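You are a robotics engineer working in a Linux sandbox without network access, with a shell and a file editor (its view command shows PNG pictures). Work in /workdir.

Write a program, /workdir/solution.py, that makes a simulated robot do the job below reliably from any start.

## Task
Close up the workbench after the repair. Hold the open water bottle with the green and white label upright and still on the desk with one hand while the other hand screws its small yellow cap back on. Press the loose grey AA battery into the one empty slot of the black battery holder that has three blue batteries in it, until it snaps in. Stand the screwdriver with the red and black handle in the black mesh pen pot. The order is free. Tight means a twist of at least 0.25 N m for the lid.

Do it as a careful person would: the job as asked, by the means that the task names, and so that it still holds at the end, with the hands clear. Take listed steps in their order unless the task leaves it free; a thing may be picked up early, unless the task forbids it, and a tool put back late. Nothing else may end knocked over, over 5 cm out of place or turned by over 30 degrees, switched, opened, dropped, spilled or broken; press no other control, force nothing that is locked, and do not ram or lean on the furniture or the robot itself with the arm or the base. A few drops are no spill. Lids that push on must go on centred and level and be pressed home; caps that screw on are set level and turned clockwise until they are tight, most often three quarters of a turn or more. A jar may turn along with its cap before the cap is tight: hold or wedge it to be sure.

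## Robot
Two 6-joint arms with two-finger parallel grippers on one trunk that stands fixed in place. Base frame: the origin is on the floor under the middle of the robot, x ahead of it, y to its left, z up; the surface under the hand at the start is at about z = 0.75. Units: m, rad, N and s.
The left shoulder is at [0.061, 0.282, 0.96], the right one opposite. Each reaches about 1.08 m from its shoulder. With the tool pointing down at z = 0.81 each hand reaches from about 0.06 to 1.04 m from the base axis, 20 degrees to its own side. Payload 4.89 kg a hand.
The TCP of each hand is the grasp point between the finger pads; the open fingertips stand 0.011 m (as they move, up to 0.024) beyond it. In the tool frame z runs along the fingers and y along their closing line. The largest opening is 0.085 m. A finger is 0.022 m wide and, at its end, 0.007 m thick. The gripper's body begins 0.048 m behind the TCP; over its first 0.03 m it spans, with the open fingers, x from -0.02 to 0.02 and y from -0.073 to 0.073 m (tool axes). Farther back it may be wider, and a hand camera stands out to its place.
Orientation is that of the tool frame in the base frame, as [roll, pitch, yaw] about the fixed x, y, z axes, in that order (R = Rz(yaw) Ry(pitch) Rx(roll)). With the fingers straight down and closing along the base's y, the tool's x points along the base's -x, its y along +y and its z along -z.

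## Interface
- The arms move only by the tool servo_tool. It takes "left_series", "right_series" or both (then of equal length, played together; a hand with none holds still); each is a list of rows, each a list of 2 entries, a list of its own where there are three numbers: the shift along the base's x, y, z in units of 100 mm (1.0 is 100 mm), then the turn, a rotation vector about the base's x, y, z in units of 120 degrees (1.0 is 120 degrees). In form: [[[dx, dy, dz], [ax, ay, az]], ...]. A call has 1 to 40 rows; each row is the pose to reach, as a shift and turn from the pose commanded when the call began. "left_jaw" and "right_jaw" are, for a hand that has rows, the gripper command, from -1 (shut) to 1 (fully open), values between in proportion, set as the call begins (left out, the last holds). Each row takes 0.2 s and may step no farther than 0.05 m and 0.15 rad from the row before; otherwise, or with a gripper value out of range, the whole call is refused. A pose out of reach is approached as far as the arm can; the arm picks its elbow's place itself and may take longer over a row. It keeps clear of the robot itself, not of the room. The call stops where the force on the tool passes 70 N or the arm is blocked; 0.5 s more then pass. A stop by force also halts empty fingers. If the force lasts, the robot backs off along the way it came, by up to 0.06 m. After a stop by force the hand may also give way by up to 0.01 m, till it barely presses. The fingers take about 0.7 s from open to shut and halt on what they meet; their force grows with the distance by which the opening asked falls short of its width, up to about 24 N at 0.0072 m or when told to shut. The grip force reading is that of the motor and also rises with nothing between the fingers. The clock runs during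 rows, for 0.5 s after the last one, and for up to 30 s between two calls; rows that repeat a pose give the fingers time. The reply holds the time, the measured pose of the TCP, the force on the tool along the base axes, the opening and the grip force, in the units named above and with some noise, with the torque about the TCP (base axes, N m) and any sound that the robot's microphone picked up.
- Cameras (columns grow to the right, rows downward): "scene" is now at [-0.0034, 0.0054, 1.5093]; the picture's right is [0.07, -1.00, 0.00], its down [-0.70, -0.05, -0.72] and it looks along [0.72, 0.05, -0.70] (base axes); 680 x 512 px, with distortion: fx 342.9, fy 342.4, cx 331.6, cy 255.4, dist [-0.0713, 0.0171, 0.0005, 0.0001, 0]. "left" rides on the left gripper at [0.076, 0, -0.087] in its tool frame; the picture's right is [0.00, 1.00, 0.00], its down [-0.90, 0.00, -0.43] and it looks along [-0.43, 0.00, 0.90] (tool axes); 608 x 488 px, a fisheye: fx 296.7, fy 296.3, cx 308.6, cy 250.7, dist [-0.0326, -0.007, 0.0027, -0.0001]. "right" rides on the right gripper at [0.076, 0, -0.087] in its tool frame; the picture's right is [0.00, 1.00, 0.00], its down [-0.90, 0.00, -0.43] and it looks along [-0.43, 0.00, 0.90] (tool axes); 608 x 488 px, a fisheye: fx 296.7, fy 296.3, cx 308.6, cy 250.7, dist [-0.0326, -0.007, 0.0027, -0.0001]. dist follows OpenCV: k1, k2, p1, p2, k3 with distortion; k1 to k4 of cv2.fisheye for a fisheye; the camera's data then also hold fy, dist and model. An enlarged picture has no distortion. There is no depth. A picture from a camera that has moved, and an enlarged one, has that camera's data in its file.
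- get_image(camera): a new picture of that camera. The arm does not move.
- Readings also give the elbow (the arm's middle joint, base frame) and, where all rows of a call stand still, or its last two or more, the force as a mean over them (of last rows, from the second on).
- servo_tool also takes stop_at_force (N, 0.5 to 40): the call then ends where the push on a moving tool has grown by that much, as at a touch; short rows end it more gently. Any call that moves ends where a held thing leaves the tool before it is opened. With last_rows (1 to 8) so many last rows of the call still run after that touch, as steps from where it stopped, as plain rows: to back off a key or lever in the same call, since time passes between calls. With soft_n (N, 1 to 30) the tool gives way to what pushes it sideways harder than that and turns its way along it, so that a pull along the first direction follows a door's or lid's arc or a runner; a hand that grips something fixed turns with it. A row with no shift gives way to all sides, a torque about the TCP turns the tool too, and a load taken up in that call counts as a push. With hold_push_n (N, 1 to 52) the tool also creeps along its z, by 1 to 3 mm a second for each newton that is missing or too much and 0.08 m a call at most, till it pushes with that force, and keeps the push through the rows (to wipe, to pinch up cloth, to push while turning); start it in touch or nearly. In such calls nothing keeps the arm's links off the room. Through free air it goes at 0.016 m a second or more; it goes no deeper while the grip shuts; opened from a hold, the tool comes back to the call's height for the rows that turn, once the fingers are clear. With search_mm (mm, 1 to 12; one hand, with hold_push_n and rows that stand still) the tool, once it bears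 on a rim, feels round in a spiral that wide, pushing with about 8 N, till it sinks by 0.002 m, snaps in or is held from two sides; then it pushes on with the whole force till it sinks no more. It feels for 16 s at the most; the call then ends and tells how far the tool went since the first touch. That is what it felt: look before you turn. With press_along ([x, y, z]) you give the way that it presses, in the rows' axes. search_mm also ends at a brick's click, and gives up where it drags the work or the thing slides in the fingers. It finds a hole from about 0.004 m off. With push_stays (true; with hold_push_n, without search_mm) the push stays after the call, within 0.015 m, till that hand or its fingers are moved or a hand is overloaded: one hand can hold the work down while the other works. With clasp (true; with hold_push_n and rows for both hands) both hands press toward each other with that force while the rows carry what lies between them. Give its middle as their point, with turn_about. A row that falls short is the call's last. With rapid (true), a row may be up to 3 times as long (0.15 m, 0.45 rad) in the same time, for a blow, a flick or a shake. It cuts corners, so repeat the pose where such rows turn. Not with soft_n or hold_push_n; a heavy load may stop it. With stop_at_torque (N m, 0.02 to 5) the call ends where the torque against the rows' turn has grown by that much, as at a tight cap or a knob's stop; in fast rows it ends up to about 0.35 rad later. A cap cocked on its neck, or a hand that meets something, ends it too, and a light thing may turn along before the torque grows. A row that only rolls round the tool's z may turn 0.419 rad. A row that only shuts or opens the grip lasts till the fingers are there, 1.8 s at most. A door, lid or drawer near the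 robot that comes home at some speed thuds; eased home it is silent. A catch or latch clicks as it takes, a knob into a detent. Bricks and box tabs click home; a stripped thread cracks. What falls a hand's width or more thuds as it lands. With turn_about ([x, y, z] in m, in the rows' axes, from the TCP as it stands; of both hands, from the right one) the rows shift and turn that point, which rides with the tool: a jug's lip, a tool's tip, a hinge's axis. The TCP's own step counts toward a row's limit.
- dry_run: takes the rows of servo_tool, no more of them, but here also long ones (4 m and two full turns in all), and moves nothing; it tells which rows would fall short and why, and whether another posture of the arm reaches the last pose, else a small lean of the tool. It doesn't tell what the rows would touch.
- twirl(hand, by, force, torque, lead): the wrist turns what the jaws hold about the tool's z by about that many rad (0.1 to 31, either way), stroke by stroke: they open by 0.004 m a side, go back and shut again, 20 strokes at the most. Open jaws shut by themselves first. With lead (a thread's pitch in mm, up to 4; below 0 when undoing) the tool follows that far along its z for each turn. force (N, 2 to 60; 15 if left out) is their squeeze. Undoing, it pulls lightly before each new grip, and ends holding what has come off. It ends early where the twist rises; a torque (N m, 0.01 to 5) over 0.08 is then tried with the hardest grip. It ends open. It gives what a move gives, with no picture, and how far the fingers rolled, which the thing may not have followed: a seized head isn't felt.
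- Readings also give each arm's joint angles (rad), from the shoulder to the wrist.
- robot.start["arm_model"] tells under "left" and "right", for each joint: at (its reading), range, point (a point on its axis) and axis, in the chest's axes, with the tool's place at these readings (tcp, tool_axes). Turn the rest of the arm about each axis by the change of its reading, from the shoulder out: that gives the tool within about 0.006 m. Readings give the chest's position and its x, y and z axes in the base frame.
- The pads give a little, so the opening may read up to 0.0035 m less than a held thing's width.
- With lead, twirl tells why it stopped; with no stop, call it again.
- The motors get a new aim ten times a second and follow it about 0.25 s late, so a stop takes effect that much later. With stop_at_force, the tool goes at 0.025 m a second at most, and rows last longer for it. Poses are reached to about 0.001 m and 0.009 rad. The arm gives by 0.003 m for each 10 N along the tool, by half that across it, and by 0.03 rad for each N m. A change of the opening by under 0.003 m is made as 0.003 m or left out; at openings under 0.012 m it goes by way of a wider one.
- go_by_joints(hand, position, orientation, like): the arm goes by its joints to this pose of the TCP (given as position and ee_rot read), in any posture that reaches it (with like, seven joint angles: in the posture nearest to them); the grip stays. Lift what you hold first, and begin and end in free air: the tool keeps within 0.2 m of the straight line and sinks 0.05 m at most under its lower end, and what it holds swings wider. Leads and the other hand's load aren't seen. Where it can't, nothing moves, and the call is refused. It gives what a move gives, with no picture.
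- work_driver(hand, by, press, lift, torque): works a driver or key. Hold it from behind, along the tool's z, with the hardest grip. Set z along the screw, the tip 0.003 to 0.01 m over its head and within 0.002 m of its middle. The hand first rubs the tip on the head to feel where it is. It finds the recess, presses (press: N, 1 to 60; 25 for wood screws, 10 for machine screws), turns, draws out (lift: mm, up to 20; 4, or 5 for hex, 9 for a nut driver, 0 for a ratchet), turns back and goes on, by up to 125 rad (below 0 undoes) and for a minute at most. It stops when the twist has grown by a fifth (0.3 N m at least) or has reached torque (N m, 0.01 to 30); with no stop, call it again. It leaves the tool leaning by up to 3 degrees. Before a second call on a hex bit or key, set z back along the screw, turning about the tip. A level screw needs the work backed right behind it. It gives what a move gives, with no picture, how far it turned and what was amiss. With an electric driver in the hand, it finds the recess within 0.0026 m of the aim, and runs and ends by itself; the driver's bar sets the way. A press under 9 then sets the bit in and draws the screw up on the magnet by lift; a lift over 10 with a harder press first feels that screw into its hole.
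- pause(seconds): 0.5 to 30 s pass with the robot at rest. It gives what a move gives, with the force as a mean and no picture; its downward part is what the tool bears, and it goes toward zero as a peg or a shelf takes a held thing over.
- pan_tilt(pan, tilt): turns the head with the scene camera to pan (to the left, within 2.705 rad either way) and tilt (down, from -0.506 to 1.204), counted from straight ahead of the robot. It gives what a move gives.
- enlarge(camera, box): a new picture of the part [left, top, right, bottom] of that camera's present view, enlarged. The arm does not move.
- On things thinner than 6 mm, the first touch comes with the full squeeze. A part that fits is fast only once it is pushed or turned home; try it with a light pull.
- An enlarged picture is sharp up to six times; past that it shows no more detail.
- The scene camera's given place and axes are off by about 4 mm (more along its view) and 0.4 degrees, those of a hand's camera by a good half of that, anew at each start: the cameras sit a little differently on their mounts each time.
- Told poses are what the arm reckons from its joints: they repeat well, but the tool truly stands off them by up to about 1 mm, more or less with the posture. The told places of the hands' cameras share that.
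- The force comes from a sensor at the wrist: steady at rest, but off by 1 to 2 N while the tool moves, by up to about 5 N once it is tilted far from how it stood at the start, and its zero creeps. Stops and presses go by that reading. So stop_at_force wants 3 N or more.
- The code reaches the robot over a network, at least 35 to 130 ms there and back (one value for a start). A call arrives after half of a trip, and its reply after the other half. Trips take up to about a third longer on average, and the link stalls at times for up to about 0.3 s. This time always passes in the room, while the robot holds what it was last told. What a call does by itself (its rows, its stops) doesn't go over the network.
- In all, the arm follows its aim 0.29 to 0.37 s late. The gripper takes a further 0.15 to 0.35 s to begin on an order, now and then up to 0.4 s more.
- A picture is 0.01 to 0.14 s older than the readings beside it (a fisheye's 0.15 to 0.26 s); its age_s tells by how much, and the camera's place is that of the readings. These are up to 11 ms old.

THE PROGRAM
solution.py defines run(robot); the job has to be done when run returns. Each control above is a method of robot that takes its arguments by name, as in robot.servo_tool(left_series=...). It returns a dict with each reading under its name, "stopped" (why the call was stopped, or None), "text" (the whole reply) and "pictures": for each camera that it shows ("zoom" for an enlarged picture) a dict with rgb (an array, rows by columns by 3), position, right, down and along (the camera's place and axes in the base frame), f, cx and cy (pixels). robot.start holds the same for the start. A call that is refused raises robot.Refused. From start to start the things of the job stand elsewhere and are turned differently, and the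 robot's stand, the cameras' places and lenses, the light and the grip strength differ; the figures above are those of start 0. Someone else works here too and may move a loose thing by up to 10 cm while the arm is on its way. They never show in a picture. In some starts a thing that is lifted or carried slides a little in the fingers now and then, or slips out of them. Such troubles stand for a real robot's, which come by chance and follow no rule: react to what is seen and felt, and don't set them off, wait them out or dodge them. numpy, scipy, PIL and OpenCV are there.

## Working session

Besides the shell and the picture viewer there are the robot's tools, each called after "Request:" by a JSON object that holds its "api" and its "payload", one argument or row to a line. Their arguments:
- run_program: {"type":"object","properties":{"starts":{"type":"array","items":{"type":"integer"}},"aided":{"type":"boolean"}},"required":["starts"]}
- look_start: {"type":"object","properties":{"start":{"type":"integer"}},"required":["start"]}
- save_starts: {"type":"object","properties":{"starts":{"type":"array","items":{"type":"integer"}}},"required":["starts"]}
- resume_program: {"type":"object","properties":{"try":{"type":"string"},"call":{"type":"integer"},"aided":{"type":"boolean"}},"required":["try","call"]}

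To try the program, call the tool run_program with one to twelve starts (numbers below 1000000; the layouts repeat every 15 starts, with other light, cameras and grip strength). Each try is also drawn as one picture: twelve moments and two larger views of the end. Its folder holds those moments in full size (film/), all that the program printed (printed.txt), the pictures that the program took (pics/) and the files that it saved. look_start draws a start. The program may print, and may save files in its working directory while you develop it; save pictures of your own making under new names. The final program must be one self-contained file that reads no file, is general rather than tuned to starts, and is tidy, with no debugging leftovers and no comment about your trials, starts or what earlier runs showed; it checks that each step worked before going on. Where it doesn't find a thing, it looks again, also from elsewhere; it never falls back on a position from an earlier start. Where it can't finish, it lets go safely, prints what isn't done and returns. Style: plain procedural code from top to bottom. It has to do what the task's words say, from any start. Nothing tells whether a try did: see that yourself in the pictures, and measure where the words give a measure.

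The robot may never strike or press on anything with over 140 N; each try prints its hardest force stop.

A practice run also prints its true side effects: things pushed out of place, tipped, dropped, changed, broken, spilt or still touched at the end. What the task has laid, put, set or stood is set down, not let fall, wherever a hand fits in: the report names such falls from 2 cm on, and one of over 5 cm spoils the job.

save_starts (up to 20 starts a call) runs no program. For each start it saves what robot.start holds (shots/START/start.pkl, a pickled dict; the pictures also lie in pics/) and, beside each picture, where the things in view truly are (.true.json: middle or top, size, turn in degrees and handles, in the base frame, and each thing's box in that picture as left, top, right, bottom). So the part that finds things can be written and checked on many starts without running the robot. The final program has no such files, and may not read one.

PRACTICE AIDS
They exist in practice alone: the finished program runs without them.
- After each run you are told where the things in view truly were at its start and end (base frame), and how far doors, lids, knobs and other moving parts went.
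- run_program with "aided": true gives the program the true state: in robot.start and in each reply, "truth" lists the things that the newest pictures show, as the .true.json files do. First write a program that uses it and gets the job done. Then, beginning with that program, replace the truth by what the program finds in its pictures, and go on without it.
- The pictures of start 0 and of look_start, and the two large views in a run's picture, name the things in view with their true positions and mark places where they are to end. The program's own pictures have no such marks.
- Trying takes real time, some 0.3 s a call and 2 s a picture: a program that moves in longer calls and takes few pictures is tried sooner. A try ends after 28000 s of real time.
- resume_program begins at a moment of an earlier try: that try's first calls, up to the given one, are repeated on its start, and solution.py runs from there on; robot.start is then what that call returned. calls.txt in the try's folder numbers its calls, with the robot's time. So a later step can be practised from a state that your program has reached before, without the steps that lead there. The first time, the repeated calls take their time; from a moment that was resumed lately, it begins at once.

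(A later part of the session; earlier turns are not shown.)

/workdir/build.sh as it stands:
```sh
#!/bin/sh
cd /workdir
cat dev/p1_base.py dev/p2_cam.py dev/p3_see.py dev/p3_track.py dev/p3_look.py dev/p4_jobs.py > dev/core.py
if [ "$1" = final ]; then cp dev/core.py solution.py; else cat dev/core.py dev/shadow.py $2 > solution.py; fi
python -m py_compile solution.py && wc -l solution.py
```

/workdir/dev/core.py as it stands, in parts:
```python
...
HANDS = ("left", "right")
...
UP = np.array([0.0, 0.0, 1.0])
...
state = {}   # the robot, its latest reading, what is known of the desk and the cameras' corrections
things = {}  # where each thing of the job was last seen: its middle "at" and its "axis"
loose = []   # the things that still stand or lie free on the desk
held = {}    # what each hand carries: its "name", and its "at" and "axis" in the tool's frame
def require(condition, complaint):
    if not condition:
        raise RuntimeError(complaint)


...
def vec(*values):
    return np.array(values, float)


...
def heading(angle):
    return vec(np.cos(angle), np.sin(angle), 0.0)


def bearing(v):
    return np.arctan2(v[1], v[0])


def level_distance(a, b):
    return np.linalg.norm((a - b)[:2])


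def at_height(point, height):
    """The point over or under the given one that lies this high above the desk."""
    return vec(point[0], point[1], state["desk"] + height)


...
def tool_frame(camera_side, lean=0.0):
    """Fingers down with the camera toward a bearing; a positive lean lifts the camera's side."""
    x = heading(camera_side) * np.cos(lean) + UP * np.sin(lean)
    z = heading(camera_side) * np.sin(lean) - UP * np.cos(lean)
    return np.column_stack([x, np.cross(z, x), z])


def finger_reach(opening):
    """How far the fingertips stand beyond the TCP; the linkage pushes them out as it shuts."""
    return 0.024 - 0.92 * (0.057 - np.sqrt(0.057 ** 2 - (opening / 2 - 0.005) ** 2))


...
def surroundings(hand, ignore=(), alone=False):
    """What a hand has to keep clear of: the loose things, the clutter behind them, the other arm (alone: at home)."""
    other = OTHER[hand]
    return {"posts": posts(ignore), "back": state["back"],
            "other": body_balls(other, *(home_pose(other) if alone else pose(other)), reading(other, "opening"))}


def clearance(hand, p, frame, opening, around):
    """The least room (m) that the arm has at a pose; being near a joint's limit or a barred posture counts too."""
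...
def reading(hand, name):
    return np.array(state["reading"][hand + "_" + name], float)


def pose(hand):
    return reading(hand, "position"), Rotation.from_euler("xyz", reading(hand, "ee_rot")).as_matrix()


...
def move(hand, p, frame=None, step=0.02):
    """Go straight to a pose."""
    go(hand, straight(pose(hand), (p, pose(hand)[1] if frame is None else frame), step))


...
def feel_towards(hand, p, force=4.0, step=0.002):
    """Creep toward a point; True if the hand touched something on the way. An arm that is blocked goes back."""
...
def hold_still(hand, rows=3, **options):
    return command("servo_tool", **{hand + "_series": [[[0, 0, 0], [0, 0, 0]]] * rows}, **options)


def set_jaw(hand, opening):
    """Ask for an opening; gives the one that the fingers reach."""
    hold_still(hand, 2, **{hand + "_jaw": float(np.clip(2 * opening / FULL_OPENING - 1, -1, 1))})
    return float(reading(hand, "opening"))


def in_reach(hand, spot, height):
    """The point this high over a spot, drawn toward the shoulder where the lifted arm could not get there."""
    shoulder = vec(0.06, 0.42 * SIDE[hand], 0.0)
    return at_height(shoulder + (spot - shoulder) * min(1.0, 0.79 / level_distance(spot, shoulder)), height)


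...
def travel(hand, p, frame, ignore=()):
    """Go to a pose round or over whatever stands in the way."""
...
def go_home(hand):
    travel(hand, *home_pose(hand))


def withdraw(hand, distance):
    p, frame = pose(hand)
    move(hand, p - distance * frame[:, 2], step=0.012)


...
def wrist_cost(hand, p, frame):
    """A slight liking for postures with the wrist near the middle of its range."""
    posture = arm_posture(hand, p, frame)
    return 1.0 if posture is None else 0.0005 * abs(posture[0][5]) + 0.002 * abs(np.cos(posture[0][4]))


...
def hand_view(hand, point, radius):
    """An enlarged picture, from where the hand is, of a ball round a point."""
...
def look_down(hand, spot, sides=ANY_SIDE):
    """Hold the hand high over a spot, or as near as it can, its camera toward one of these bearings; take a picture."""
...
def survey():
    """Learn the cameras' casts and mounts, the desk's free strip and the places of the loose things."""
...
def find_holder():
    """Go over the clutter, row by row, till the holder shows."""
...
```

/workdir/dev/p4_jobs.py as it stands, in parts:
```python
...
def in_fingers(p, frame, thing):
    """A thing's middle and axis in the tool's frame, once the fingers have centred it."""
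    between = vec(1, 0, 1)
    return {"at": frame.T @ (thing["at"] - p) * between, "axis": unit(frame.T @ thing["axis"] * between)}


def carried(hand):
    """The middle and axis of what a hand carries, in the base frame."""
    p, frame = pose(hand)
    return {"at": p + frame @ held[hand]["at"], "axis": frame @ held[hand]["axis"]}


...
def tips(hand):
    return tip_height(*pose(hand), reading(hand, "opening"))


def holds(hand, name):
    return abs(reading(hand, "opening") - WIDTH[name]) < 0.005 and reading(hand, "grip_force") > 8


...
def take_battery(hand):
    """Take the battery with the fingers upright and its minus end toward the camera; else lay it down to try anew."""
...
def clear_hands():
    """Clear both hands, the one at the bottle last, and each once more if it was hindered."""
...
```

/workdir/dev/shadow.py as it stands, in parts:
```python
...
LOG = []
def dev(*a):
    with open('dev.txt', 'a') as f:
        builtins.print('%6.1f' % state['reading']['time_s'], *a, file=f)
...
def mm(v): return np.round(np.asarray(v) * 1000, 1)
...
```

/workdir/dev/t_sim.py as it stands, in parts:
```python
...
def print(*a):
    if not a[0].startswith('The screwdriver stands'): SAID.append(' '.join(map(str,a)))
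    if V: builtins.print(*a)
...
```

```bash
cd /workdir; ./build.sh final; ls runs/034_start143/pics; cat dev/p1_base.py
```

```text
1522 solution.py
197_left.json
197_left.png
198_zoom.json
198_zoom.png
199_scene.json
199_scene.png
"""Close up the workbench: cap the bottle, fit the battery, stand the screwdriver in the pot."""

import cv2
import numpy as np
from scipy.optimize import least_squares
from scipy.spatial.transform import Rotation

# ---------------------------------------------------------------- sizes (m) and state

HANDS = ("left", "right")
SIDE = {"left": 1.0, "right": -1.0}
OTHER = {"left": "right", "right": "left"}
UP = np.array([0.0, 0.0, 1.0])
FULL_OPENING = 0.085
JOINT_LOW = np.array([-2.967, -1.658, 0.035, -1.152, 0.0, -3.054])
JOINT_HIGH = np.array([2.967, 1.955, 2.785, 4.765, 2.967, 3.054])  # the elbow stops short, where the arm meets itself
MAST = np.array([[-0.03, 0.0, 0.04, 1.0]])  # the pole that bears the head: x, y, radius and height

BOTTLE_RADIUS, BOTTLE_HEIGHT = 0.032, 0.213
CAP_RADIUS, CAP_HEIGHT = 0.016, 0.013
CELL_RADIUS, CELL_LENGTH = 0.0072, 0.050
POT_RADIUS, POT_HEIGHT = 0.040, 0.098
DRIVER_LENGTH, HANDLE_RADIUS = 0.144, 0.0095
CLUTTER_HEIGHT = 0.21

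state = {}   # the robot, its latest reading, what is known of the desk and the cameras' corrections
things = {}  # where each thing of the job was last seen: its middle "at" and its "axis"
loose = []   # the things that still stand or lie free on the desk
held = {}    # what each hand carries: its "name", and its "at" and "axis" in the tool's frame


def require(condition, complaint):
    if not condition:
        raise RuntimeError(complaint)


# ---------------------------------------------------------------- geometry


def vec(*values):
    return np.array(values, float)


def unit(v):
    return v / np.linalg.norm(v)


def heading(angle):
    return vec(np.cos(angle), np.sin(angle), 0.0)


def bearing(v):
    return np.arctan2(v[1], v[0])


def level_distance(a, b):
    return np.linalg.norm((a - b)[:2])


def at_height(point, height):
    """The point over or under the given one that lies this high above the desk."""
    return vec(point[0], point[1], state["desk"] + height)


def turn(axis, angle):
    return Rotation.from_rotvec(axis * angle).as_matrix()


def tool_frame(camera_side, lean=0.0):
    """Fingers down with the camera toward a bearing; a positive lean lifts the camera's side."""
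    x = heading(camera_side) * np.cos(lean) + UP * np.sin(lean)
    z = heading(camera_side) * np.sin(lean) - UP * np.cos(lean)
    return np.column_stack([x, np.cross(z, x), z])


def finger_reach(opening):
    """How far the fingertips stand beyond the TCP; the linkage pushes them out as it shuts."""
    return 0.024 - 0.92 * (0.057 - np.sqrt(0.057 ** 2 - (opening / 2 - 0.005) ** 2))


# ---------------------------------------------------------------- the arms and their clearance


def arm_posture(hand, p, frame):
    """The six joint angles and the corners of the arm at a pose, or None out of reach."""
    s, along = SIDE[hand], frame[:, 2]
    shoulder = vec(0.06, 0.42 * s, 0.96)
    wrist = p - 0.242 * along
    spread = level_distance(wrist, shoulder)
    if spread < 0.14:
        return None
    swing = bearing(wrist - shoulder) + s * np.arcsin(0.134 / spread)
    ahead, across = heading(swing), heading(swing + np.pi / 2)
    pitch = np.arctan2(-along @ ahead, -along[2])
    link = ahead * np.cos(pitch) - UP * np.sin(pitch)
    fore = wrist - 0.1 * link + 0.134 * s * across
    out, rise = (fore - shoulder) @ ahead, fore[2] - shoulder[2]
    fold = (out ** 2 + rise ** 2 - 0.425 ** 2 - 0.392 ** 2) / (2 * 0.425 * 0.392)
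    if abs(fold) > 1:
        return None
    bend = np.arccos(fold)
    lift = np.arctan2(out, rise) - np.arctan2(0.392 * np.sin(bend), 0.425 + 0.392 * np.cos(bend))
    joints = vec(-s * swing, lift, bend, lift + bend - pitch,
                 np.arccos(np.clip(-s * along @ across, -1, 1)),
                 np.arctan2(-s * link @ frame[:, 1], -link @ frame[:, 0]))
    elbow = shoulder + 0.425 * (ahead * np.sin(lift) + UP * np.cos(lift))
    inward = -0.135 * s * across
    return joints, [shoulder, shoulder + inward, elbow + inward, elbow, fore, fore + inward, wrist]


def frame_of(hand, joints):
    """The tool's orientation at these joint angles."""
    s = SIDE[hand]
    return (turn(UP, -s * joints[0]) @ turn(vec(0, 1, 0), joints[1] + joints[2] - joints[3])
            @ turn(vec(s, 0, 0), joints[4] - np.pi / 2) @ turn(UP, s * joints[5]) @ tool_frame(np.pi))


def hand_balls(p, frame, opening):
    """The fingers (first four rows), gripper, camera and wrist as rows of x, y, z and radius."""
    half = opening / 2
    balls = [[x, s * (half + 0.003), finger_reach(opening) - 0.007, 0.007]
             for s in (1, -1) for x in (0.005, -0.005)]
    for s in (1, -1):
        balls += [[0, s * (half + 0.008), -0.008, 0.014], [0, s * (half + 0.014), -0.030, 0.020],
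                  [0, s * (0.036 + 0.4 * half), -0.052, 0.020], [0, s * (0.046 + 0.2 * half), -0.070, 0.020],
                  [0, s * 0.018, -0.078, 0.030]]
    balls += [[0, 0, z, 0.041] for z in np.arange(-0.105, -0.27, -0.026)]
    balls += [[0.082, 0, -0.101, 0.026], [0.055, 0, -0.120, 0.016]]
    balls = np.array(balls, float)
    balls[:, :3] = p + balls[:, :3] @ frame.T
    return balls


def arm_balls(corners):
    """The links as rows of x, y, z and radius, from the shoulder out; the motors' housings overhang their corners."""
    links = zip(corners, corners[1:], (0, 0, 0.035, 0, 0.025, 0.028), (0.06, 0.052, 0.062, 0.041, 0.045, 0.047),
                (3, 10, 3, 11, 4, 3))
    return np.vstack([np.c_[np.linspace(a + overhang * unit(a - b), b, count), np.full(count, radius)]
                      for a, b, overhang, radius, count in links])


def load_balls(hand, p, frame):
    """What a hand carries as rows of x, y, z and radius."""
    if hand not in held:
        return np.zeros((0, 4))
    half, radius = {"cap": (0.0, 0.018), "battery": (0.018, 0.009), "screwdriver": (0.063, 0.011)}[held[hand]["name"]]
    middles = held[hand]["at"] + np.linspace(-half, half, 7)[:, None] * held[hand]["axis"]
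    return np.c_[p + middles @ frame.T, np.full(7, radius)]


def body_balls(hand, p, frame, opening):
    posture = arm_posture(hand, p, frame)
    links = [arm_balls(posture[1])] if posture else []
    return np.vstack([hand_balls(p, frame, opening), *links, load_balls(hand, p, frame)])


def posts(ignore):
    """The loose things on the desk as upright cylinders: rows of x, y, radius and height."""
    shapes = {"bottle": [(0, 0.033, 0.15), (0, 0.027, 0.175), (0, 0.019, 0.219)],
              "pot": [(0, 0.042, 0.10)] + [(0, 0.06, 0.14)] * state["potted"], "cap": [(0, 0.017, 0.025)],
              "battery": [(along, 0.009, 0.015) for along in (-0.018, -0.006, 0.006, 0.018)],
              "screwdriver": [(along, 0.012, 0.02) for along in np.linspace(-0.063, 0.063, 8)]}
    rows = []
    for name, thing in things.items():
        if name in shapes and name not in ignore:
            for along, radius, height in shapes[name]:
                middle = thing["at"] + along * thing["axis"]
                rows.append([middle[0], middle[1], radius, height])
    return np.array(rows).reshape(-1, 4)


def gap_to_posts(balls, cylinders):
    out = np.linalg.norm(balls[:, None, :2] - cylinders[:, :2], axis=2) - cylinders[:, 2]
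    over = balls[:, None, 2] - state["desk"] - cylinders[:, 3]
    gaps = np.hypot(np.maximum(out, 0), np.maximum(over, 0)) + np.minimum(np.maximum(out, over), 0)
    return np.min(gaps - balls[:, 3:], initial=1.0)


def gap_between(balls, others):
    return np.min(np.linalg.norm(balls[:, None, :3] - others[:, :3], axis=2) - balls[:, 3:] - others[:, 3])


def surroundings(hand, ignore=(), alone=False):
    """What a hand has to keep clear of: the loose things, the clutter behind them, the other arm (alone: at home)."""
    other = OTHER[hand]
    return {"posts": posts(ignore), "back": state["back"],
            "other": body_balls(other, *(home_pose(other) if alone else pose(other)), reading(other, "opening"))}


def clearance(hand, p, frame, opening, around):
    """The least room (m) that the arm has at a pose; being near a joint's limit or a barred posture counts too."""
    posture = arm_posture(hand, p, frame)
    if posture is None:
        return -1.0
    joints, corners = posture
    gripper, arm = hand_balls(p, frame, opening), arm_balls(corners)
    carried = load_balls(hand, p, frame)
    outer = np.vstack([gripper, arm[16:], carried])
    over_desk = outer[:, 2] - state["desk"]
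    before, above = around["back"] - outer[:, 0], over_desk - CLUTTER_HEIGHT
    to_clutter = np.hypot(np.maximum(before, 0), np.maximum(above, 0)) + np.minimum(np.maximum(before, above), 0)
    stand = np.maximum(outer[:, 0] - 0.18, over_desk - 0.06)
    pedestal = np.array([[*corners[0][:2], 0.065, corners[0][2] + 0.06 - state["desk"]]])
    return min(0.25 * np.min(np.minimum(joints - JOINT_LOW, JOINT_HIGH - joints) - [0, 0, 0.03, 0.03, 0.2, 0.03]),
               gap_to_posts(outer, around["posts"]),
               np.min(to_clutter - outer[:, 3]),
               np.min(stand - outer[:, 3]),
               np.min(gripper[14:, 2] - gripper[14:, 3]) - state["desk"],
               np.min(arm[:, 2] - arm[:, 3]) - state["desk"],
               gap_to_posts(arm, MAST),
               gap_to_posts(np.vstack([gripper, arm[24:]]), pedestal),
               gap_between(np.vstack([gripper, arm[28:]]), arm[:10]),
               gap_between(gripper[:14], arm[:27]) - 0.035,
               gap_between(gripper[-2:], arm[:27]) - 0.02,
               min([0.25 * np.abs(joints - barred).max() - 0.03 for barred in state["barred"][hand]], default=1.0),
               gap_between(np.vstack([gripper, arm, carried]), around["other"]))


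# ---------------------------------------------------------------- moving


def command(name, **arguments):
    reply = getattr(state["robot"], name)(**arguments)
    if "left_position" in reply:
        state["reading"] = reply
    return reply


def reading(hand, name):
    return np.array(state["reading"][hand + "_" + name], float)


def pose(hand):
    return reading(hand, "position"), Rotation.from_euler("xyz", reading(hand, "ee_rot")).as_matrix()


def play(hand, poses, **options):
    """Send poses as rows, in as many calls as it takes; tells what stopped them, if anything did."""
    for first in range(0, len(poses), 28):
        p0, frame0 = pose(hand)
        rows = [[((p - p0) / 0.1).tolist(),
                 (Rotation.from_matrix(frame @ frame0.T).as_rotvec() / np.radians(120)).tolist()]
                for p, frame in poses[first:first + 28]]
        stopped = command("servo_tool", **{hand + "_series": rows}, **options)["stopped"]
        if stopped:
            return stopped
    return None


def go(hand, poses, **options):
    """Go through poses to the last, and fail if something stops the arm."""
    stopped = play(hand, poses + poses[-1:], **options)
    require(not stopped, f"the {hand} hand was stopped: {stopped}")


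def confirm_arrival(hand, p, frame):
    """Fail if the hand is not where it was sent, and bar that posture from later plans."""
    if np.linalg.norm(pose(hand)[0] - p) > 0.007:
        state["barred"][hand] += (arm_posture(hand, p, frame) or [])[:1]
        require(False, f"the {hand} hand fell short")


def straight(start, end, step):
    """Poses along the line between two poses, the end included."""
    spin = Rotation.from_matrix(end[1] @ start[1].T).as_rotvec()
    count = int(max(np.linalg.norm(end[0] - start[0]) / step, np.linalg.norm(spin) / 0.08)) + 1
    return [(start[0] + (end[0] - start[0]) * k / count, turn(spin, k / count) @ start[1])
            for k in range(1, count + 1)]


def sweep(hand, start, end, step):
    """Like straight, but the tool turns the way round that its joints allow."""
    postures = arm_posture(hand, *start), arm_posture(hand, *end)
    if None in postures:
        return None
    first, change = postures[0][0], postures[1][0] - postures[0][0]
    spin = abs(change[0]) + abs(change[1] + change[2] - change[3]) + abs(change[4]) + abs(change[5])
    count = int(max(np.linalg.norm(end[0] - start[0]) / step, spin / 0.1)) + 1
    return [(start[0] + (end[0] - start[0]) * k / count, frame_of(hand, first + change * k / count))
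            for k in range(1, count + 1)]


def move(hand, p, frame=None, step=0.02):
    """Go straight to a pose."""
    go(hand, straight(pose(hand), (p, pose(hand)[1] if frame is None else frame), step))


def settle(hand, p, frame):
    """Go straight to a pose, gently, and trim away what the arm falls short of it; fail at a touch."""
    for _ in range(3):
        go(hand, straight(pose(hand), (p, frame), 0.012), stop_at_force=6.0)
        confirm_arrival(hand, p, frame)
        here, facing = pose(hand)
        if np.linalg.norm(here - p) < 0.0006 and Rotation.from_matrix(facing @ frame.T).magnitude() < 0.008:
            break


def feel_towards(hand, p, force=4.0, step=0.002):
    """Creep toward a point; True if the hand touched something on the way. An arm that is blocked goes back."""
    start = pose(hand)
    stopped = play(hand, straight(start, (p, start[1]), step), stop_at_force=force)
    if not stopped:
        confirm_arrival(hand, p, start[1])
    elif "blocked" in stopped:
        move(hand, *start)
        require(False, f"the {hand} arm was blocked")
    return bool(stopped)


def hold_still(hand, rows=3, **options):
    return command("servo_tool", **{hand + "_series": [[[0, 0, 0], [0, 0, 0]]] * rows}, **options)


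def set_jaw(hand, opening):
    """Ask for an opening; gives the one that the fingers reach."""
    hold_still(hand, 2, **{hand + "_jaw": float(np.clip(2 * opening / FULL_OPENING - 1, -1, 1))})
    return float(reading(hand, "opening"))


def in_reach(hand, spot, height):
    """The point this high over a spot, drawn toward the shoulder where the lifted arm could not get there."""
    shoulder = vec(0.06, 0.42 * SIDE[hand], 0.0)
    return at_height(shoulder + (spot - shoulder) * min(1.0, 0.79 / level_distance(spot, shoulder)), height)


def home_pose(hand):
    return vec(0.44, 0.46 * SIDE[hand], state["desk"] + 0.40), tool_frame(np.pi)


def route(hand, start, end, opening, around, step):
    """The lowest way between two poses that leaves enough room: its least room and its poses."""
    ends = [clearance(hand, *place, opening, around) for place in (start, end)]
    wanted = min(0.025, min(ends) - 0.003)
    best = (-np.inf, None)
    for by_home in (False, True):
        for height in (-np.inf, 0.10, 0.16, 0.22, 0.28, 0.34, 0.40):
            raised = [(vec(p[0], p[1], max(p[2], state["desk"] + height)), frame) for p, frame in (start, end)]
            stops = [start, raised[0]] + [home_pose(hand)] * by_home + [raised[1], end]
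            legs = [sweep(hand, a, b, step) for a, b in zip(stops, stops[1:]) if b[0] is not a[0]]
            if None in legs:
                continue
            poses = [place for leg in legs for place in leg]
            postures = [arm_posture(hand, *place) for place in [start] + poses]
            if None in postures or np.abs(np.diff([joints for joints, _ in postures], axis=0)).max() > 0.6:
                continue
            room = min(clearance(hand, *place, opening, around) for place in poses)
            if room >= wanted:
                return max(room, 0.0), poses
            if room > best[0]:
                best = (room, poses)
    return best


def travel(hand, p, frame, ignore=()):
    """Go to a pose round or over whatever stands in the way."""
    room, poses = route(hand, pose(hand), (p, frame), float(reading(hand, "opening")),
                        surroundings(hand, ignore), 0.02 if hand in held else 0.03)
    require(room >= 0, f"the {hand} hand has no clear way")
    go(hand, poses)
    confirm_arrival(hand, p, frame)


def go_home(hand):
    travel(hand, *home_pose(hand))


def withdraw(hand, distance):
    p, frame = pose(hand)
    move(hand, p - distance * frame[:, 2], step=0.012)


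def choose(hand, options, opening, around):
    """Of options (cost, poses), the one that best trades room against cost: its worth, room and poses."""
    best = (-np.inf, -1.0, None)
    for cost, poses in sorted(options, key=lambda option: option[0]):
        room, worth = 0.03, 0.03 - cost
        for place in poses:
            if worth <= best[0]:
                break
            room = min(room, clearance(hand, *place, opening, around))
            worth = room - cost - (room <= 0)
        if worth > best[0]:
            best = (worth, room, poses)
    return best


def wrist_cost(hand, p, frame):
    """A slight liking for postures with the wrist near the middle of its range."""
    posture = arm_posture(hand, p, frame)
    return 1.0 if posture is None else 0.0005 * abs(posture[0][5]) + 0.002 * abs(np.cos(posture[0][4]))
```

View /workdir/runs/034_start143/pics/198_zoom.png

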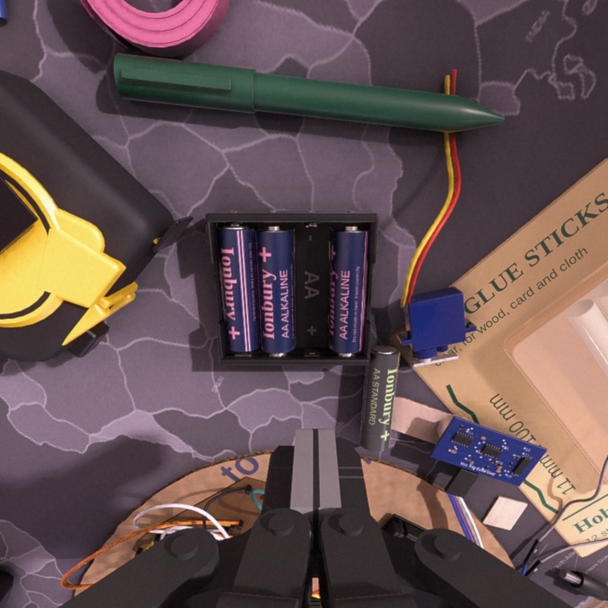

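```bash
cd /workdir; cat dev/p2_cam.py dev/p3_track.py; grep -l "left the tool\|slipped" runs/*/printed.txt | wc -l; grep -H "left the tool\|slipped" runs/0[23]*/printed.txt | cut -c1-210
```

```text
# ---------------------------------------------------------------- cameras

LENS_PLACE = vec(0.076, 0.0, -0.087)
LENS_AXES = np.array([[0.0, 1.0, 0.0], [-0.9022, 0.0, -0.4311], [-0.4311, 0.0, 0.9022]]).T


def mounted(view, mount):
    """A view with its camera shifted and turned a little, in the camera's own axes."""
    return dict(view, eye=view["eye"] + view["axes"] @ mount[:3], axes=view["axes"] @ turn(mount[3:], 1.0))


def project(view, points):
    local = (points - view["eye"]) @ view["axes"]
    return local[..., :2] / np.maximum(local[..., 2:], 1e-3) * view["f"] + view["centre"]


def rays(view, pixels):
    flat = (pixels - view["centre"]) / view["f"]
    return np.concatenate([flat, np.ones_like(flat[..., :1])], axis=-1) @ view["axes"].T


def on_level(view, pixels, z):
    """Where the rays through these pixels meet a level plane."""
    way = rays(view, pixels)
    return view["eye"] + way * (z - view["eye"][2]) / np.minimum(way[..., 2:], -1e-3)


def enlarged(camera, middle, half):
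    height, width = state["robot"].start["pictures"][camera]["rgb"].shape[:2]
    half = int(np.clip(half, 30, height / 2 - 1))
    u, v = int(np.clip(middle[0], half, width - half)), int(np.clip(middle[1], half, height - half))
    picture = command("enlarge", camera=camera, box=[u - half, v - half, u + half, v + half])["pictures"]["zoom"]
    return {"rgb": np.asarray(picture["rgb"]), "camera": camera, "eye": np.array(picture["position"]),
            "axes": np.column_stack([picture["right"], picture["down"], picture["along"]]),
            "f": picture["f"], "centre": vec(picture["cx"], picture["cy"])}


def hand_view(hand, point, radius):
    """An enlarged picture, from where the hand is, of a ball round a point."""
    p, frame = pose(hand)
    lens = state["robot"].start["pictures"][hand]
    local = (frame.T @ (point - p) - LENS_PLACE) @ LENS_AXES
    off_axis = np.arctan2(np.linalg.norm(local[:2]), local[2])
    middle = vec(lens["cx"], lens["cy"]) + lens["f"] * off_axis * unit(local[:2] + 1e-9)
    view = enlarged(hand, middle, lens["f"] * np.arctan(radius / np.linalg.norm(local)))
    return mounted(dict(view, eye=p + frame @ LENS_PLACE, axes=frame @ LENS_AXES), state["mount"][hand])


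def head_view(point, radius):
    """Turn the head to a point and take an enlarged picture of a ball round it."""
    lens = state["robot"].start["pictures"]["scene"]
    way = point - np.array(lens["position"])
    dip = np.arctan2(-way[2], np.linalg.norm(way[:2]))
    tilt = min(dip, 1.2)
    command("pan_tilt", pan=float(bearing(way)), tilt=float(tilt))
    middle = vec(lens["cx"], lens["cy"] + lens["f"] * np.tan(dip - tilt))
    return enlarged("scene", middle, lens["f"] * radius / np.linalg.norm(way))


def sample(view, image, points):
    """An image's values where these points show; NaN outside the picture."""
    pixels = project(view, points).astype(np.float32).reshape(len(points), -1, 2)
    return cv2.remap(image, pixels, None, cv2.INTER_LINEAR, borderValue=np.nan).reshape(points.shape[:-1])


def level_grid(middle, count, pitch, height):
    """Points on a level plane, count of them to each side of the middle: rows along y, columns along x."""
    xs, ys = np.meshgrid(*[np.arange(-count, count + 1) * pitch] * 2)
    return at_height(middle, height) + np.dstack([xs, ys, 0 * xs])


def level_map(view, image, middle, count, pitch, height):
    """An image laid flat on such a plane."""
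    blur = 0.35 * pitch * view["f"] / np.linalg.norm(at_height(middle, height) - view["eye"])
    return sample(view, cv2.GaussianBlur(image, (0, 0), blur), level_grid(middle, count, pitch, height))


def grain_matches(views, middle):
    """Where patches of the desk's grain show in pairs of views: rows of the two views and the two pixels."""
    grid, flats, found = level_grid(middle, 480, 0.0007, 0.0), [], []
    for view in views:
        flat = sample(view, np.log(view["rgb"].astype(np.float32).sum(axis=2) + 20), grid)
        flats.append(cv2.GaussianBlur(flat, (0, 0), 1.0) - cv2.GaussianBlur(flat, (0, 0), 4.0))
    for first, second in zip(*np.triu_indices(len(views), 1)):
        for row, column in np.mgrid[48:913:32, 48:913:32].reshape(2, -1).T:
            patch = flats[first][row - 22:row + 23, column - 22:column + 23]
            window = flats[second][row - 46:row + 47, column - 46:column + 47]
            if grid[row, column, 0] > state["back"] - 0.015 or np.isnan(patch.sum() + window.sum()):
                continue
            fits = cv2.matchTemplate(window, patch, cv2.TM_CCOEFF_NORMED)
            _, best, _, (u, v) = cv2.minMaxLoc(fits)
            if best > 0.6 and 0 < min(u, v) and max(u, v) < 48:
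                before, after = vec(fits[v, u - 1], fits[v - 1, u]), vec(fits[v, u + 1], fits[v + 1, u])
                shift = vec(u, v) - 24 + (before - after) / (2 * (before + after - 2 * best) - 1e-9)
                found.append([first, second, *project(views[first], grid[row, column]),
                              *project(views[second], grid[row, column] + 0.0007 * vec(*shift, 0))])
    return np.array(found).reshape(-1, 6)


def fit_mount(views, middle):
    """How a hand's camera sits off its nominal place, from views of the desk that have to agree."""
    pairs = grain_matches(views, middle)
    usual = np.repeat([0.003, 0.005], 3)

    def misfit(size):
        gaps = np.zeros((len(pairs), 3))
        for index, view in enumerate(views):
            for side, sign in ((0, 1), (1, -1)):
                rows = pairs[:, side] == index
                pixels = pairs[rows, 2 + 2 * side:4 + 2 * side]
                gaps[rows] += sign * on_level(mounted(view, size * usual), pixels, state["desk"])
        return np.append(gaps[:, :2] / 0.0005, 0.1 * np.sqrt(len(pairs) + 100) * size)

    rough = least_squares(misfit, np.zeros(6), loss="soft_l1").x
    return least_squares(misfit, rough, loss="cauchy").x * usual


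# ---------------------------------------------------------------- following a thing in the fingers

# The part of each thing that is watched, as a cylinder (its ends along the axis and its radius),
# and the colour difference that shows its outline or its print whatever the light.
WATCHED = {"cap": (-CAP_HEIGHT / 2, CAP_HEIGHT / 2, CAP_RADIUS, (0, 1, -1)),
           "battery": (-0.025, 0.025, CELL_RADIUS, (0, 1, -1)),
           "screwdriver": (-0.062, -0.002, 0.009, (1, -1, 0))}
USUAL_SLIDE = vec(0.004, 0.004, 0.12, 0.3)  # along x, along z, swing, roll about its own axis


def edges(view, name, blur):
    """The edges of a thing's colour in a picture, all brought to about one strength."""
    tint = view["rgb"].astype(np.float32) @ np.float32(WATCHED[name][3])
    band = cv2.GaussianBlur(tint, (0, 0), blur) - cv2.GaussianBlur(tint, (0, 0), 2.5 * blur)
    return band / np.sqrt(cv2.GaussianBlur(band ** 2, (0, 0), 3 * blur) + 30.0)


def in_tool(view, p, frame):
    return dict(view, eye=frame.T @ (view["eye"] - p), axes=frame.T @ view["axes"])


def watched_points(view, name, thing):
    """Where the picture's rays meet a held thing; of the plain cap, only those along its outline."""
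    first, last, radius, _ = WATCHED[name]
    height, width = view["rgb"].shape[:2]
    ways = rays(view, np.mgrid[0:width:4, 0:height:4].reshape(2, -1).T.astype(float))
    depths = (thing["at"] - view["eye"]) @ view["axes"][:, 2] + np.arange(-0.05, 0.05, 0.0005)
    offsets = (view["eye"] - thing["at"] + ways[:, None] * depths[:, None]).astype(np.float32)
    along = offsets @ thing["axis"]
    out = np.linalg.norm(np.cross(offsets, thing["axis"]), axis=2) - radius
    rounded = (out + along - last) / np.sqrt(2) + 0.0016
    outside = np.max([out, first - along, along - last, rounded], axis=0)
    nearest = outside.min(axis=1)
    step, used = (outside < 0).argmax(axis=1), nearest < -0.001
    if name == "cap":
        step, used = outside.argmin(axis=1), abs(nearest + 0.0003) < 0.0012
    return (thing["at"] + offsets[np.arange(len(ways)), step])[used, None]


def slid(points, slide):
    """Points of a held thing after it slid along the pads and swung about the closing line at the fingertips."""
    pivot = vec(0, 0, 0.018)
    return (points - pivot) @ turn(vec(0, 1, 0), slide[2]).T + pivot + vec(slide[0], 0, slide[1])


def slide_between(before, after, name, thing):
    """How a held thing has slid between two pictures, and how well (up to 1) they then agree."""
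    points = watched_points(before, name, thing)
    tries = np.mgrid[-2.5:2.6:0.2, -1.5:1.6:1.5, -1.5:1.6:1.5, -2:2.1:0.5].reshape(4, -1).T
    for blur in (6.0, 4.0) if name == "screwdriver" else (4.0, 2.5, 1.6):
        wanted, seen = sample(before, edges(before, name, blur), points).ravel(), edges(after, name, blur)

        def misfit(size):
            rolled = thing["at"] + (points - thing["at"]) @ turn(thing["axis"], size[3] * USUAL_SLIDE[3]).T
            found = sample(after, seen, slid(rolled, size * USUAL_SLIDE)).ravel()
            return np.append(np.nan_to_num(found - wanted, nan=1.0) / np.sqrt(len(points)), 0.1 * size)

        def slopes(size):
            return np.column_stack([(misfit(size + step) - misfit(size - step)) / 0.04 for step in 0.02 * np.eye(4)])

        tries = [least_squares(misfit, size, slopes, max_nfev=15).x
                 for size in sorted(tries, key=lambda size: np.sum(misfit(size) ** 2))[:4]]
    size = min(tries, key=lambda size: np.sum(misfit(size) ** 2))
    return size * USUAL_SLIDE, 1 - np.sum(misfit(size) ** 2) / (2 * np.nanvar(wanted))


def rim_darkness(view, end, outward):
    """How plainly an end of the battery has the dark rim that only its minus end has round the metal."""
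    across = unit(np.cross(UP, outward))
    angles = np.radians(np.arange(-110, 111, 10))[:, None]
    spokes = np.sin(angles) * across + np.cos(angles) * np.cross(across, outward)
    circles = np.array([radius * spokes for radius in (0.0042, 0.0063, 0.0082)])
    light = np.log(cv2.GaussianBlur(view["rgb"][..., 0].astype(np.float32), (0, 0), 0.7) + 6)
    contrasts = []
    for out, aside in np.mgrid[-0.003:0.0031:0.00015, -0.002:0.0021:0.0003].reshape(2, -1).T:
        metal, rim, beside = sample(view, light, end + out * outward + aside * across + circles)
        contrasts.append(np.percentile(np.nan_to_num(np.minimum(metal, beside) - rim), 30))
    return max(contrasts)
22
runs/020_start38/printed.txt:310 Could not yet fit the battery: the left hand was stopped: stopped in row 12 (left hand): the held thing left the tool; the commanded pose is now the measured one.
runs/020_start38/printed.txt:516 Could not yet fit the battery: the left hand was stopped: stopped in row 16 (left hand): the held thing left the tool; the commanded pose is now the measured one.
runs/021_start38/printed.txt:294 Could not yet fit the battery: the left hand was stopped: stopped in row 5 (left hand): the held thing left the tool; the commanded pose is now the measured one.
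runs/021_start38/printed.txt:456 Could not yet fit the battery: the left hand was stopped: stopped in row 9 (left hand): the held thing left the tool; the commanded pose is now the measured one.
runs/021_start41/printed.txt:274 Could not yet fit the battery: the left hand was stopped: stopped in row 5 (left hand): the held thing left the tool; the commanded pose is now the measured one.
runs/021_start49/printed.txt:313 Could not yet fit the battery: the left hand was stopped: stopped in row 14 (left hand): the held thing left the tool; the commanded pose is now the measured one.
runs/021_start49/printed.txt:472 Could not yet fit the battery: the left hand was stopped: stopped in row 16 (left hand): the held thing left the tool; the commanded pose is now the measured one.
runs/021_start58/printed.txt:266 Could not yet fit the battery: the left hand was stopped: stopped in row 5 (left hand): the held thing left the tool; the commanded pose is now the measured one.
runs/021_start58/printed.txt:684 While clearing the hands: the right hand was stopped: stopped in row 23 (right hand): the held thing left the tool; the commanded pose is now the measured one.
runs/024_start58/printed.txt:293 Could not yet fit the battery: the left hand was stopped: stopped in row 5 (left hand): the held thing left the tool; the commanded pose is now the measured one.
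runs/024_start65/printed.txt:277 Could not yet fit the battery: the left hand was stopped: stopped in row 4 (left hand): the held thing left the tool; the commanded pose is now the measured one.
runs/024_start66/printed.txt:120 Could not yet cap the bottle: the right hand was stopped: stopped in row 10 (right hand): the held thing left the tool; the commanded pose is now the measured one.
runs/026_start88/printed.txt:116 Could not yet cap the bottle: the right hand was stopped: stopped in row 5 (right hand): the held thing left the tool; the commanded pose is now the measured one.
runs/026_start92/printed.txt:284 Could not yet fit the battery: the left hand was stopped: stopped in row 6 (left hand): the held thing left the tool; the commanded pose is now the measured one.
runs/026_start92/printed.txt:444 Could not yet fit the battery: the left hand was stopped: stopped in row 5 (left hand): the held thing left the tool; the commanded pose is now the measured one.
runs/027_start106/printed.txt:Could not yet fit the battery: the left hand was stopped: stopped in row 13 (left hand): the held thing left the tool; the commanded pose is now the measured one.
runs/027_start107/printed.txt:Could not yet fit the battery: the left hand was stopped: stopped in row 10 (left hand): the held thing left the tool; the commanded pose is now the measured one.
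runs/029_start132/printed.txt:352 Could not yet fit the battery: the left hand was stopped: stopped in row 5 (left hand): the held thing left the tool; the commanded pose is now the measured one.
runs/033_start133/printed.txt:Could not yet cap the bottle: the right hand was stopped: stopped in row 4 (right hand): the held thing left the tool; the commanded pose is now the measured one.
runs/033_start140/printed.txt:Could not yet fit the battery: the left hand was stopped: stopped in row 8 (left hand): the held thing left the tool; the commanded pose is now the measured one.
runs/033_start140/printed.txt:Could not yet fit the battery: the left hand was stopped: stopped in row 11 (left hand): the held thing left the tool; the commanded pose is now the measured one.
runs/033_start142/printed.txt:Could not yet fit the battery: the left hand was stopped: stopped in row 5 (left hand): the held thing left the tool; the commanded pose is now the measured one.
runs/033_start143/printed.txt:Could not yet fit the battery: the left hand was stopped: stopped in row 14 (left hand): the held thing left the tool; the commanded pose is now the measured one.
runs/034_start143/printed.txt:stopped in row 14 (left hand): the held thing left the tool; the commanded pose is now the measured one
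```

```bash
cd /workdir; cat build.sh; sed -n 1,70p dev/shadow.py; cat /tmp/w/ed.py; sed -n 1,30p dev/t_moves.py
```

```text
#!/bin/sh
cd /workdir
cat dev/p1_base.py dev/p2_cam.py dev/p3_see.py dev/p3_track.py dev/p3_look.py dev/p4_jobs.py > dev/core.py
if [ "$1" = final ]; then cp dev/core.py solution.py; else cat dev/core.py dev/shadow.py $2 > solution.py; fi
python -m py_compile solution.py && wc -l solution.py


# ---- development only: logs against the truth, never used for control
import pickle, builtins, time, sys, traceback
LOG = []
def dev(*a):
    with open('dev.txt', 'a') as f:
        builtins.print('%6.1f' % state['reading']['time_s'], *a, file=f)
def print(*a):
    dev('SAY', *a); builtins.print('%.0f' % state['reading']['time_s'], *a)
NAMES = {'bottle': 'water bottle', 'cap': 'lid', 'pot': 'pen pot', 'screwdriver': 'cross-head screwdriver', 'battery': 'AA battery', 'holder': "spare holder's second slot"}
TRUE = {}
def mm(v): return np.round(np.asarray(v) * 1000, 1)
_command = command
def command(name, **arguments):
    reply = _command(name, **arguments)
    if 'truth' in reply and reply.get('pictures'):
        state['truth'] = reply['truth']
        for key, full in NAMES.items():
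            ts = [t for t in reply['truth'] if t['name'] == full]
            hand = [h for h in held if held[h]['name'] == key]
            was = carried(hand[0])['at'] if hand else np.array(TRUE[key]['centre']) if key in TRUE else None
            if key == 'battery':
                ts = [t for t in ts if (t['centre'][2] < 0.7585 and t['centre'][1] > -0.3) or was is not None and np.linalg.norm(np.array(t['centre']) - was) < 0.013]
            if ts:
                t = min(ts, key=lambda t: np.linalg.norm(np.array(t['centre']) - was) if was is not None else 0)
                if key in TRUE and key not in [h['name'] for h in held.values()] and np.linalg.norm(np.array(t['centre']) - TRUE[key]['centre']) > 0.006:
                    dev('TRUE MOVE', key, TRUE[key]['centre'], 'seen at %.0f' % TRUE[key]['t'], '->', t['centre'], t['yaw'], t['tilt'])
                TRUE[key] = dict(t, t=state['reading']['time_s'], n=state.get('n', 0) + 1)
        state['n'] = state.get('n', 0) + 1
    if 'left_position' in reply:
        notes = [l for l in reply['text'].split('\n') if not l.startswith(('left', 'right', 'chest', 'head', 'time_s'))]
        if notes or reply['stopped']:
            dev('   ', name, [n[:90] for n in notes])
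    return reply
def fresh(name):
    return TRUE[name] if name in TRUE and TRUE[name]['n'] == state['n'] else None
_enlarged = enlarged
def enlarged(camera, middle, half):
    view = _enlarged(camera, middle, half)
    callers = [f.name for f in traceback.extract_stack()][::-1]
    tag = [c for c in callers if c not in ('enlarged', 'hand_view', 'head_view', '_close_view')][0].strip('_<>')
    view['n'] = len(LOG)
    LOG.append(dict(tag=tag, callers=callers[:7], view={k: v for k, v in view.items() if k != 'rgb'}, truth=state.get('truth'), true={k: dict(v) for k, v in TRUE.items()},
                    poses={h: pose(h) for h in HANDS}, opening={h: float(reading(h, 'opening')) for h in HANDS}, time=state['reading']['time_s'], n=len(LOG), finds=[],
                    held={h: {k: v for k, v in x.items() if k != 'view'} for h, x in held.items()}))
    cv2.imwrite('v%03d_%s.png' % (len(LOG) - 1, tag), view['rgb'][:, :, ::-1])
    return view
_detect = detect
def detect(view, name, middle, reach, look=None):
    sure, thing = _detect(view, name, middle, reach, look)
    if look is None: return sure, thing
    e = LOG[view['n']]; t = e['true'].get(name)
    e['finds'].append(dict(name=name, look=look, middle=middle, reach=reach, sure=sure, **thing))
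    if reach < 0.2 and sure > 0 or sure > 0.9:
        err = mm((thing['at'] - t['centre'])[:2]) if t else None
        ang = (np.degrees(bearing(thing['axis'])) - t['yaw'] + 180 * (name == 'screwdriver') + 180) % 360 - 180 if t and look in TURNS else 0
        dev('find v%d' % view['n'], view['camera'][0], look, 'reach %.3f sure %.2f' % (reach, sure), 'err', err, '%.1f' % ang, *(('tilt', t['tilt']) if t and name == 'cap' else ()))
    return sure, thing
_matches = matches
def matches(view, look, *a):
    found = _matches(view, look, *a)
    if look == 'hollow': dev('hollow v%d %.2f' % (view['n'], found[0][0]), 'tilt', TRUE['cap']['tilt'])
    return found
_follow = follow
def follow(hand):
    _follow(hand)
    h = held[hand]; t = fresh(h['name']); c = carried(hand); p, fr = pose(hand)
    dev('follow v%d' % (len(LOG) - 1), h['name'], 'slid', mm(h['at'] - h['first']['at']), '%.1f deg roll %.0f q %.2f' % (*np.degrees(state['slide'][0][2:]), state['slide'][1]),
        'elev %.1f' % np.degrees(np.arcsin(c['axis'][2])), *(('err', mm(fr.T @ (c['at'] - t['centre'])), 'tilt', t['tilt'], 'at', t['centre']) if t else ()))
def sub(path, old, new, count=1):
    path='/workdir/dev/'+path
    s=open(path).read(); assert s.count(old)>=1, (path, old); open(path,'w').write(s.replace(old,new,count))
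def swap(path, start, end, new):
    path='/workdir/dev/'+path
    s=open(path).read(); a=s.index(start); b=s.index(end,a+1) if end else len(s)
    open(path,'w').write(s[:a]+new+s[b:])
# t_moves.py runs/... : where the things show in each wide picture of an unaided try
import sys, glob, json, cv2, numpy as np
sys.path.insert(0, '/workdir/dev')
import core as c
def load(f):
    j = json.load(open(f))
    return dict(rgb=cv2.imread(f[:-4] + 'png')[:, :, ::-1].copy(), camera='left', eye=np.array(j['position']),
                axes=np.column_stack([j['right'], j['down'], j['along']]), f=j['f'], centre=c.vec(j['cx'], j['cy']), n=int(f[-13:-10]))
for run in sys.argv[1:]:
    views = [load(f) for f in sorted(glob.glob(run + '/pics/*zoom.json'))]
    out = []
    for v in views:
        h, w = v['rgb'].shape[:2]
        fov = w / v['f'] / 2
        c.state.update(desk=0.75)
        at = c.on_level(v, c.vec(w / 2, h / 2), 0.757)
        if fov < 0.5 and 0.80 < v['eye'][2] < 0.99: out.append((v['n'], tuple(np.round(at[:2], 2).tolist())))
    seen = []
    for n, at in out:
        if not seen or np.hypot(*np.subtract(seen[-1][1], at)) > 0.025: seen.append((n, at))
    print(run[5:], seen)
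```

```bash
cd /workdir; sed -n 70,140p dev/shadow.py; df -h /workdir | tail -1; nproc
```

```text
        'elev %.1f' % np.degrees(np.arcsin(c['axis'][2])), *(('err', mm(fr.T @ (c['at'] - t['centre'])), 'tilt', t['tilt'], 'at', t['centre']) if t else ()))
_slide_between = slide_between
def slide_between(*a):
    state['slide'] = _slide_between(*a)
    return state['slide']
def logged(name, show):
    inner = globals()[name]
    def outer(*a, **k):
        result = inner(*a, **k)
        dev(name, show(result, *a))
        return result
    outer.__name__ = name
    globals()[name] = outer
logged('fit_mount', lambda r, *a: (mm(LENS_AXES @ r[:3]), np.round(np.degrees(r[3:]), 2)))
logged('grain_matches', lambda r, *a: len(r))
logged('map_desk', lambda r, *a: (round(state['back'], 3), np.round(state['strip'], 2), len(state['bare']), {k: np.round(v, 2) for k, v in state['cast'].items()}))
logged('touch_top', lambda r, *a: mm(r))
logged('rim_darkness', lambda r, *a: round(r, 2))
logged('red_over_pot', lambda r, *a: r)
logged('tighten', lambda r, h: (r, reading(h, 'torque'), reading(h, 'force')))
logged('feel_towards', lambda r, h, p: (r, mm(pose(h)[0] - p), 'tip', mm(tips(h)), 'held', mm(carried(h)['at'][2] - 0.75) if h in held else None))
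logged('press_home', lambda r, h: mm(tips(h) - 0.03))
for _name in ('plan_grasp', 'plan_hold', 'plan_pot', 'plan_rest'):
    logged(_name, lambda r, h, *a: (h, 'room %.3f' % r[1], np.round(r[2][0][1][:, 2], 2) if r[2] else None, np.round(r[2][0][1][:, 0], 2) if r[2] else None))
for _name in ('survey', 'cap_bottle', 'fit_battery', 'stand_screwdriver', 'put_down'):
    logged(_name, lambda r, *a: 'DONE cpu %.0f' % time.process_time())
_check = check_neighbours
def check_neighbours(hand, place):
    before = len(LOG)
    try:
        _check(hand, place)
    finally:
        for e in LOG[before:]:
            f = e['finds'][0]; name = f['name']; at = things[name]['at']
            arms = np.vstack([body_balls(h, *pose(h), reading(h, 'opening')) for h in HANDS])
            gaps = [gap_between(np.c_[np.linspace(e['view']['eye'], at_height(at, z), 60), np.zeros(60)], arms) for z in ((0.09, 0.2) if name == 'bottle' else (0.0, 0.1))]
            e['gaps'] = gaps; e['believed'] = at
            dev('HEAD v%d' % e['n'], name, 'sure %.2f' % f['sure'], 'off', mm(level_distance(f['at'], at)), 'gaps', mm(gaps))
_run = run
def run(robot):
    for camera in ('left', 'right', 'scene'):
        if camera not in (robot.start.get('pictures') or {}):
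            robot.start['pictures'] = dict(robot.start.get('pictures') or {}, **robot.get_image(camera=camera)['pictures'])
    try:
        _run(robot)
    finally:
        pickle.dump(dict(log=LOG, state={k: v for k, v in state.items() if k in ('mount', 'cast', 'back', 'strip', 'bare', 'desk')}), open('log.pkl', 'wb'))
/dev/vda        252G  8.3G   73G  11% /
2
```

```bash
cd /workdir; cat > dev/x_drop.py <<'EOF'


# ---- experiment: let the battery fall over the clutter and fetch it
def true_stray():
    known = state["cells"]
    ts = [t for t in state["truth"] if t["name"] == "AA battery"
          and all(np.linalg.norm(np.array(t["centre"]) - k) > 0.005 for k in known) and t["centre"][1] > -0.25]
    return ts[0] if ts else None


def fetch_by_truth(hand, t):
    at, axis = np.array(t["centre"]), heading(np.radians(t["yaw"]))
    around = surroundings(hand)
    around["back"] = 2.0
    options = []
    for sign in (1, -1):
        frame = tool_frame(bearing(sign * axis))
        poses = [(at_height(at, h), frame) for h in (0.026, 0.27)]
        options.append((wrist_cost(hand, *poses[0]), poses))
    options.sort(key=lambda o: o[0])
    options = [o for o in options if min(clearance(hand, *pl, 0.03, around) for pl in o[1]) > 0]
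    require(options, "no posture")
    for k, shift in enumerate((0.0, 0.014, -0.014, 0.0)):
        frame = options[(k == 3) % len(options)][1][0][1]
        spot = at + shift * axis
        set_jaw(hand, 0.025)
        if k in (0, 3):
            if k: move(hand, at_height(pose(hand)[0], 0.27))
            travel(hand, at_height(spot, 0.27), frame)
            hand_view(hand, at, 0.06)
        else:
            move(hand, at_height(spot, tips(hand) + finger_reach(0.025)), frame)
        stopped = feel_towards(hand, at_height(spot, 0.09), step=0.005)
        if not stopped:
            hand_view(hand, at, 0.05)
            feel_towards(hand, at_height(spot, finger_reach(0.025) - 0.003), step=0.002)
        withdraw(hand, 0.002)
        tip = tips(hand)
        got = set_jaw(hand, 0.0)
        dev("FETCH shift", shift, "tip", mm(tip), "opening", mm(got), "force", reading(hand, "force"))
        if holds(hand, "battery"):
            first = in_fingers(*pose(hand), {"at": vec(*at[:2], pose(hand)[0][2] - 0.018), "axis": axis})
            held[hand] = dict(first, name="battery", first=first)
            snag = feel_towards(hand, pose(hand)[0] + 0.04 * UP, step=0.004)
            hand_view(hand, carried(hand)["at"], 0.04)
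            dev("LIFT snag", snag, true_stray())
            move(hand, at_height(pose(hand)[0], 0.27))
            return True
        set_jaw(hand, 0.025)
        withdraw(hand, 0.035)
    move(hand, at_height(pose(hand)[0], 0.27))
    return False


def _run(robot):
    state.update(robot=robot, reading=robot.start, desk=0.75, back=0.45, steady=None, potted=False, reported=[],
                 barred={hand: [] for hand in HANDS}, mount={hand: np.zeros(6) for hand in HANDS},
                 cast={camera: np.zeros(2) for camera in HANDS + ("scene",)})
    loose[:] = ["bottle", "pot", "cap", "battery", "screwdriver"]
    clear_hands()
    survey()
    find_holder()
    hand = "left"
    slot = things["holder"]
    state["cells"] = [np.array(t["centre"]) for t in state["truth"] if t["name"] == "AA battery"
                      and level_distance(np.array(t["centre"]), slot["at"]) < 0.045]
    rng = np.random.default_rng(int(1e6 * abs(robot.start["left_position"][0])))
    take_battery(hand)
    start = carried(hand)["at"]
    for k in range(4):
        frame = tool_frame(bearing(-slot["axis"]))
        if rng.random() < 0.5:
            while True:
                u = rng.random()
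                spot = start + u * (slot["at"] - start)
                if spot[0] > state["back"]:
                    break
            p = in_reach(hand, spot, 0.28 + 0.08 * u)
        else:
            u = rng.random()
            p = in_reach(hand, slot["at"], 0.36) * (1 - u) + u * (at_height(slot["at"], 0.09) + 0.035 * slot["axis"])
        travel(hand, in_reach(hand, p, 0.33), frame)
        move(hand, p)
        fell = carried(hand)["at"]
        del held[hand]
        set_jaw(hand, 0.03)
        hold_still(hand, 5)
        move(hand, in_reach(hand, p, 0.3))
        view = look_down(hand, fell)
        t = true_stray()
        n0 = len(LOG) - 1
        print("DROP", k, np.round(fell, 3), "view", n0, "->", t and (t["centre"], t["yaw"], t["foot_top_z"]))
        LOG[-1]["drop"] = dict(fell=fell, t=t, holder=slot)
        centre = np.array(t["centre"]) + vec(*rng.uniform(-0.05, 0.05, 2), 0) if t else fell
        hand_view(hand, at_height(centre, 0.01), 0.1)
        LOG[-1]["drop"] = dict(fell=fell, t=true_stray(), holder=slot)
        hand_view(hand, at_height(fell + vec(*rng.uniform(-0.15, 0.15, 2), 0), 0.01), 0.1)
        LOG[-1]["drop"] = dict(fell=fell, t=true_stray(), holder=slot)
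        if not t or t["centre"][2] < 0.74:
            return
        ok = fetch_by_truth(hand, t)
        print("FETCHED", ok)
        if not ok:
            return
    go_home(hand)
EOF
./build.sh dev dev/x_drop.py
```

```text
1743 solution.py
```

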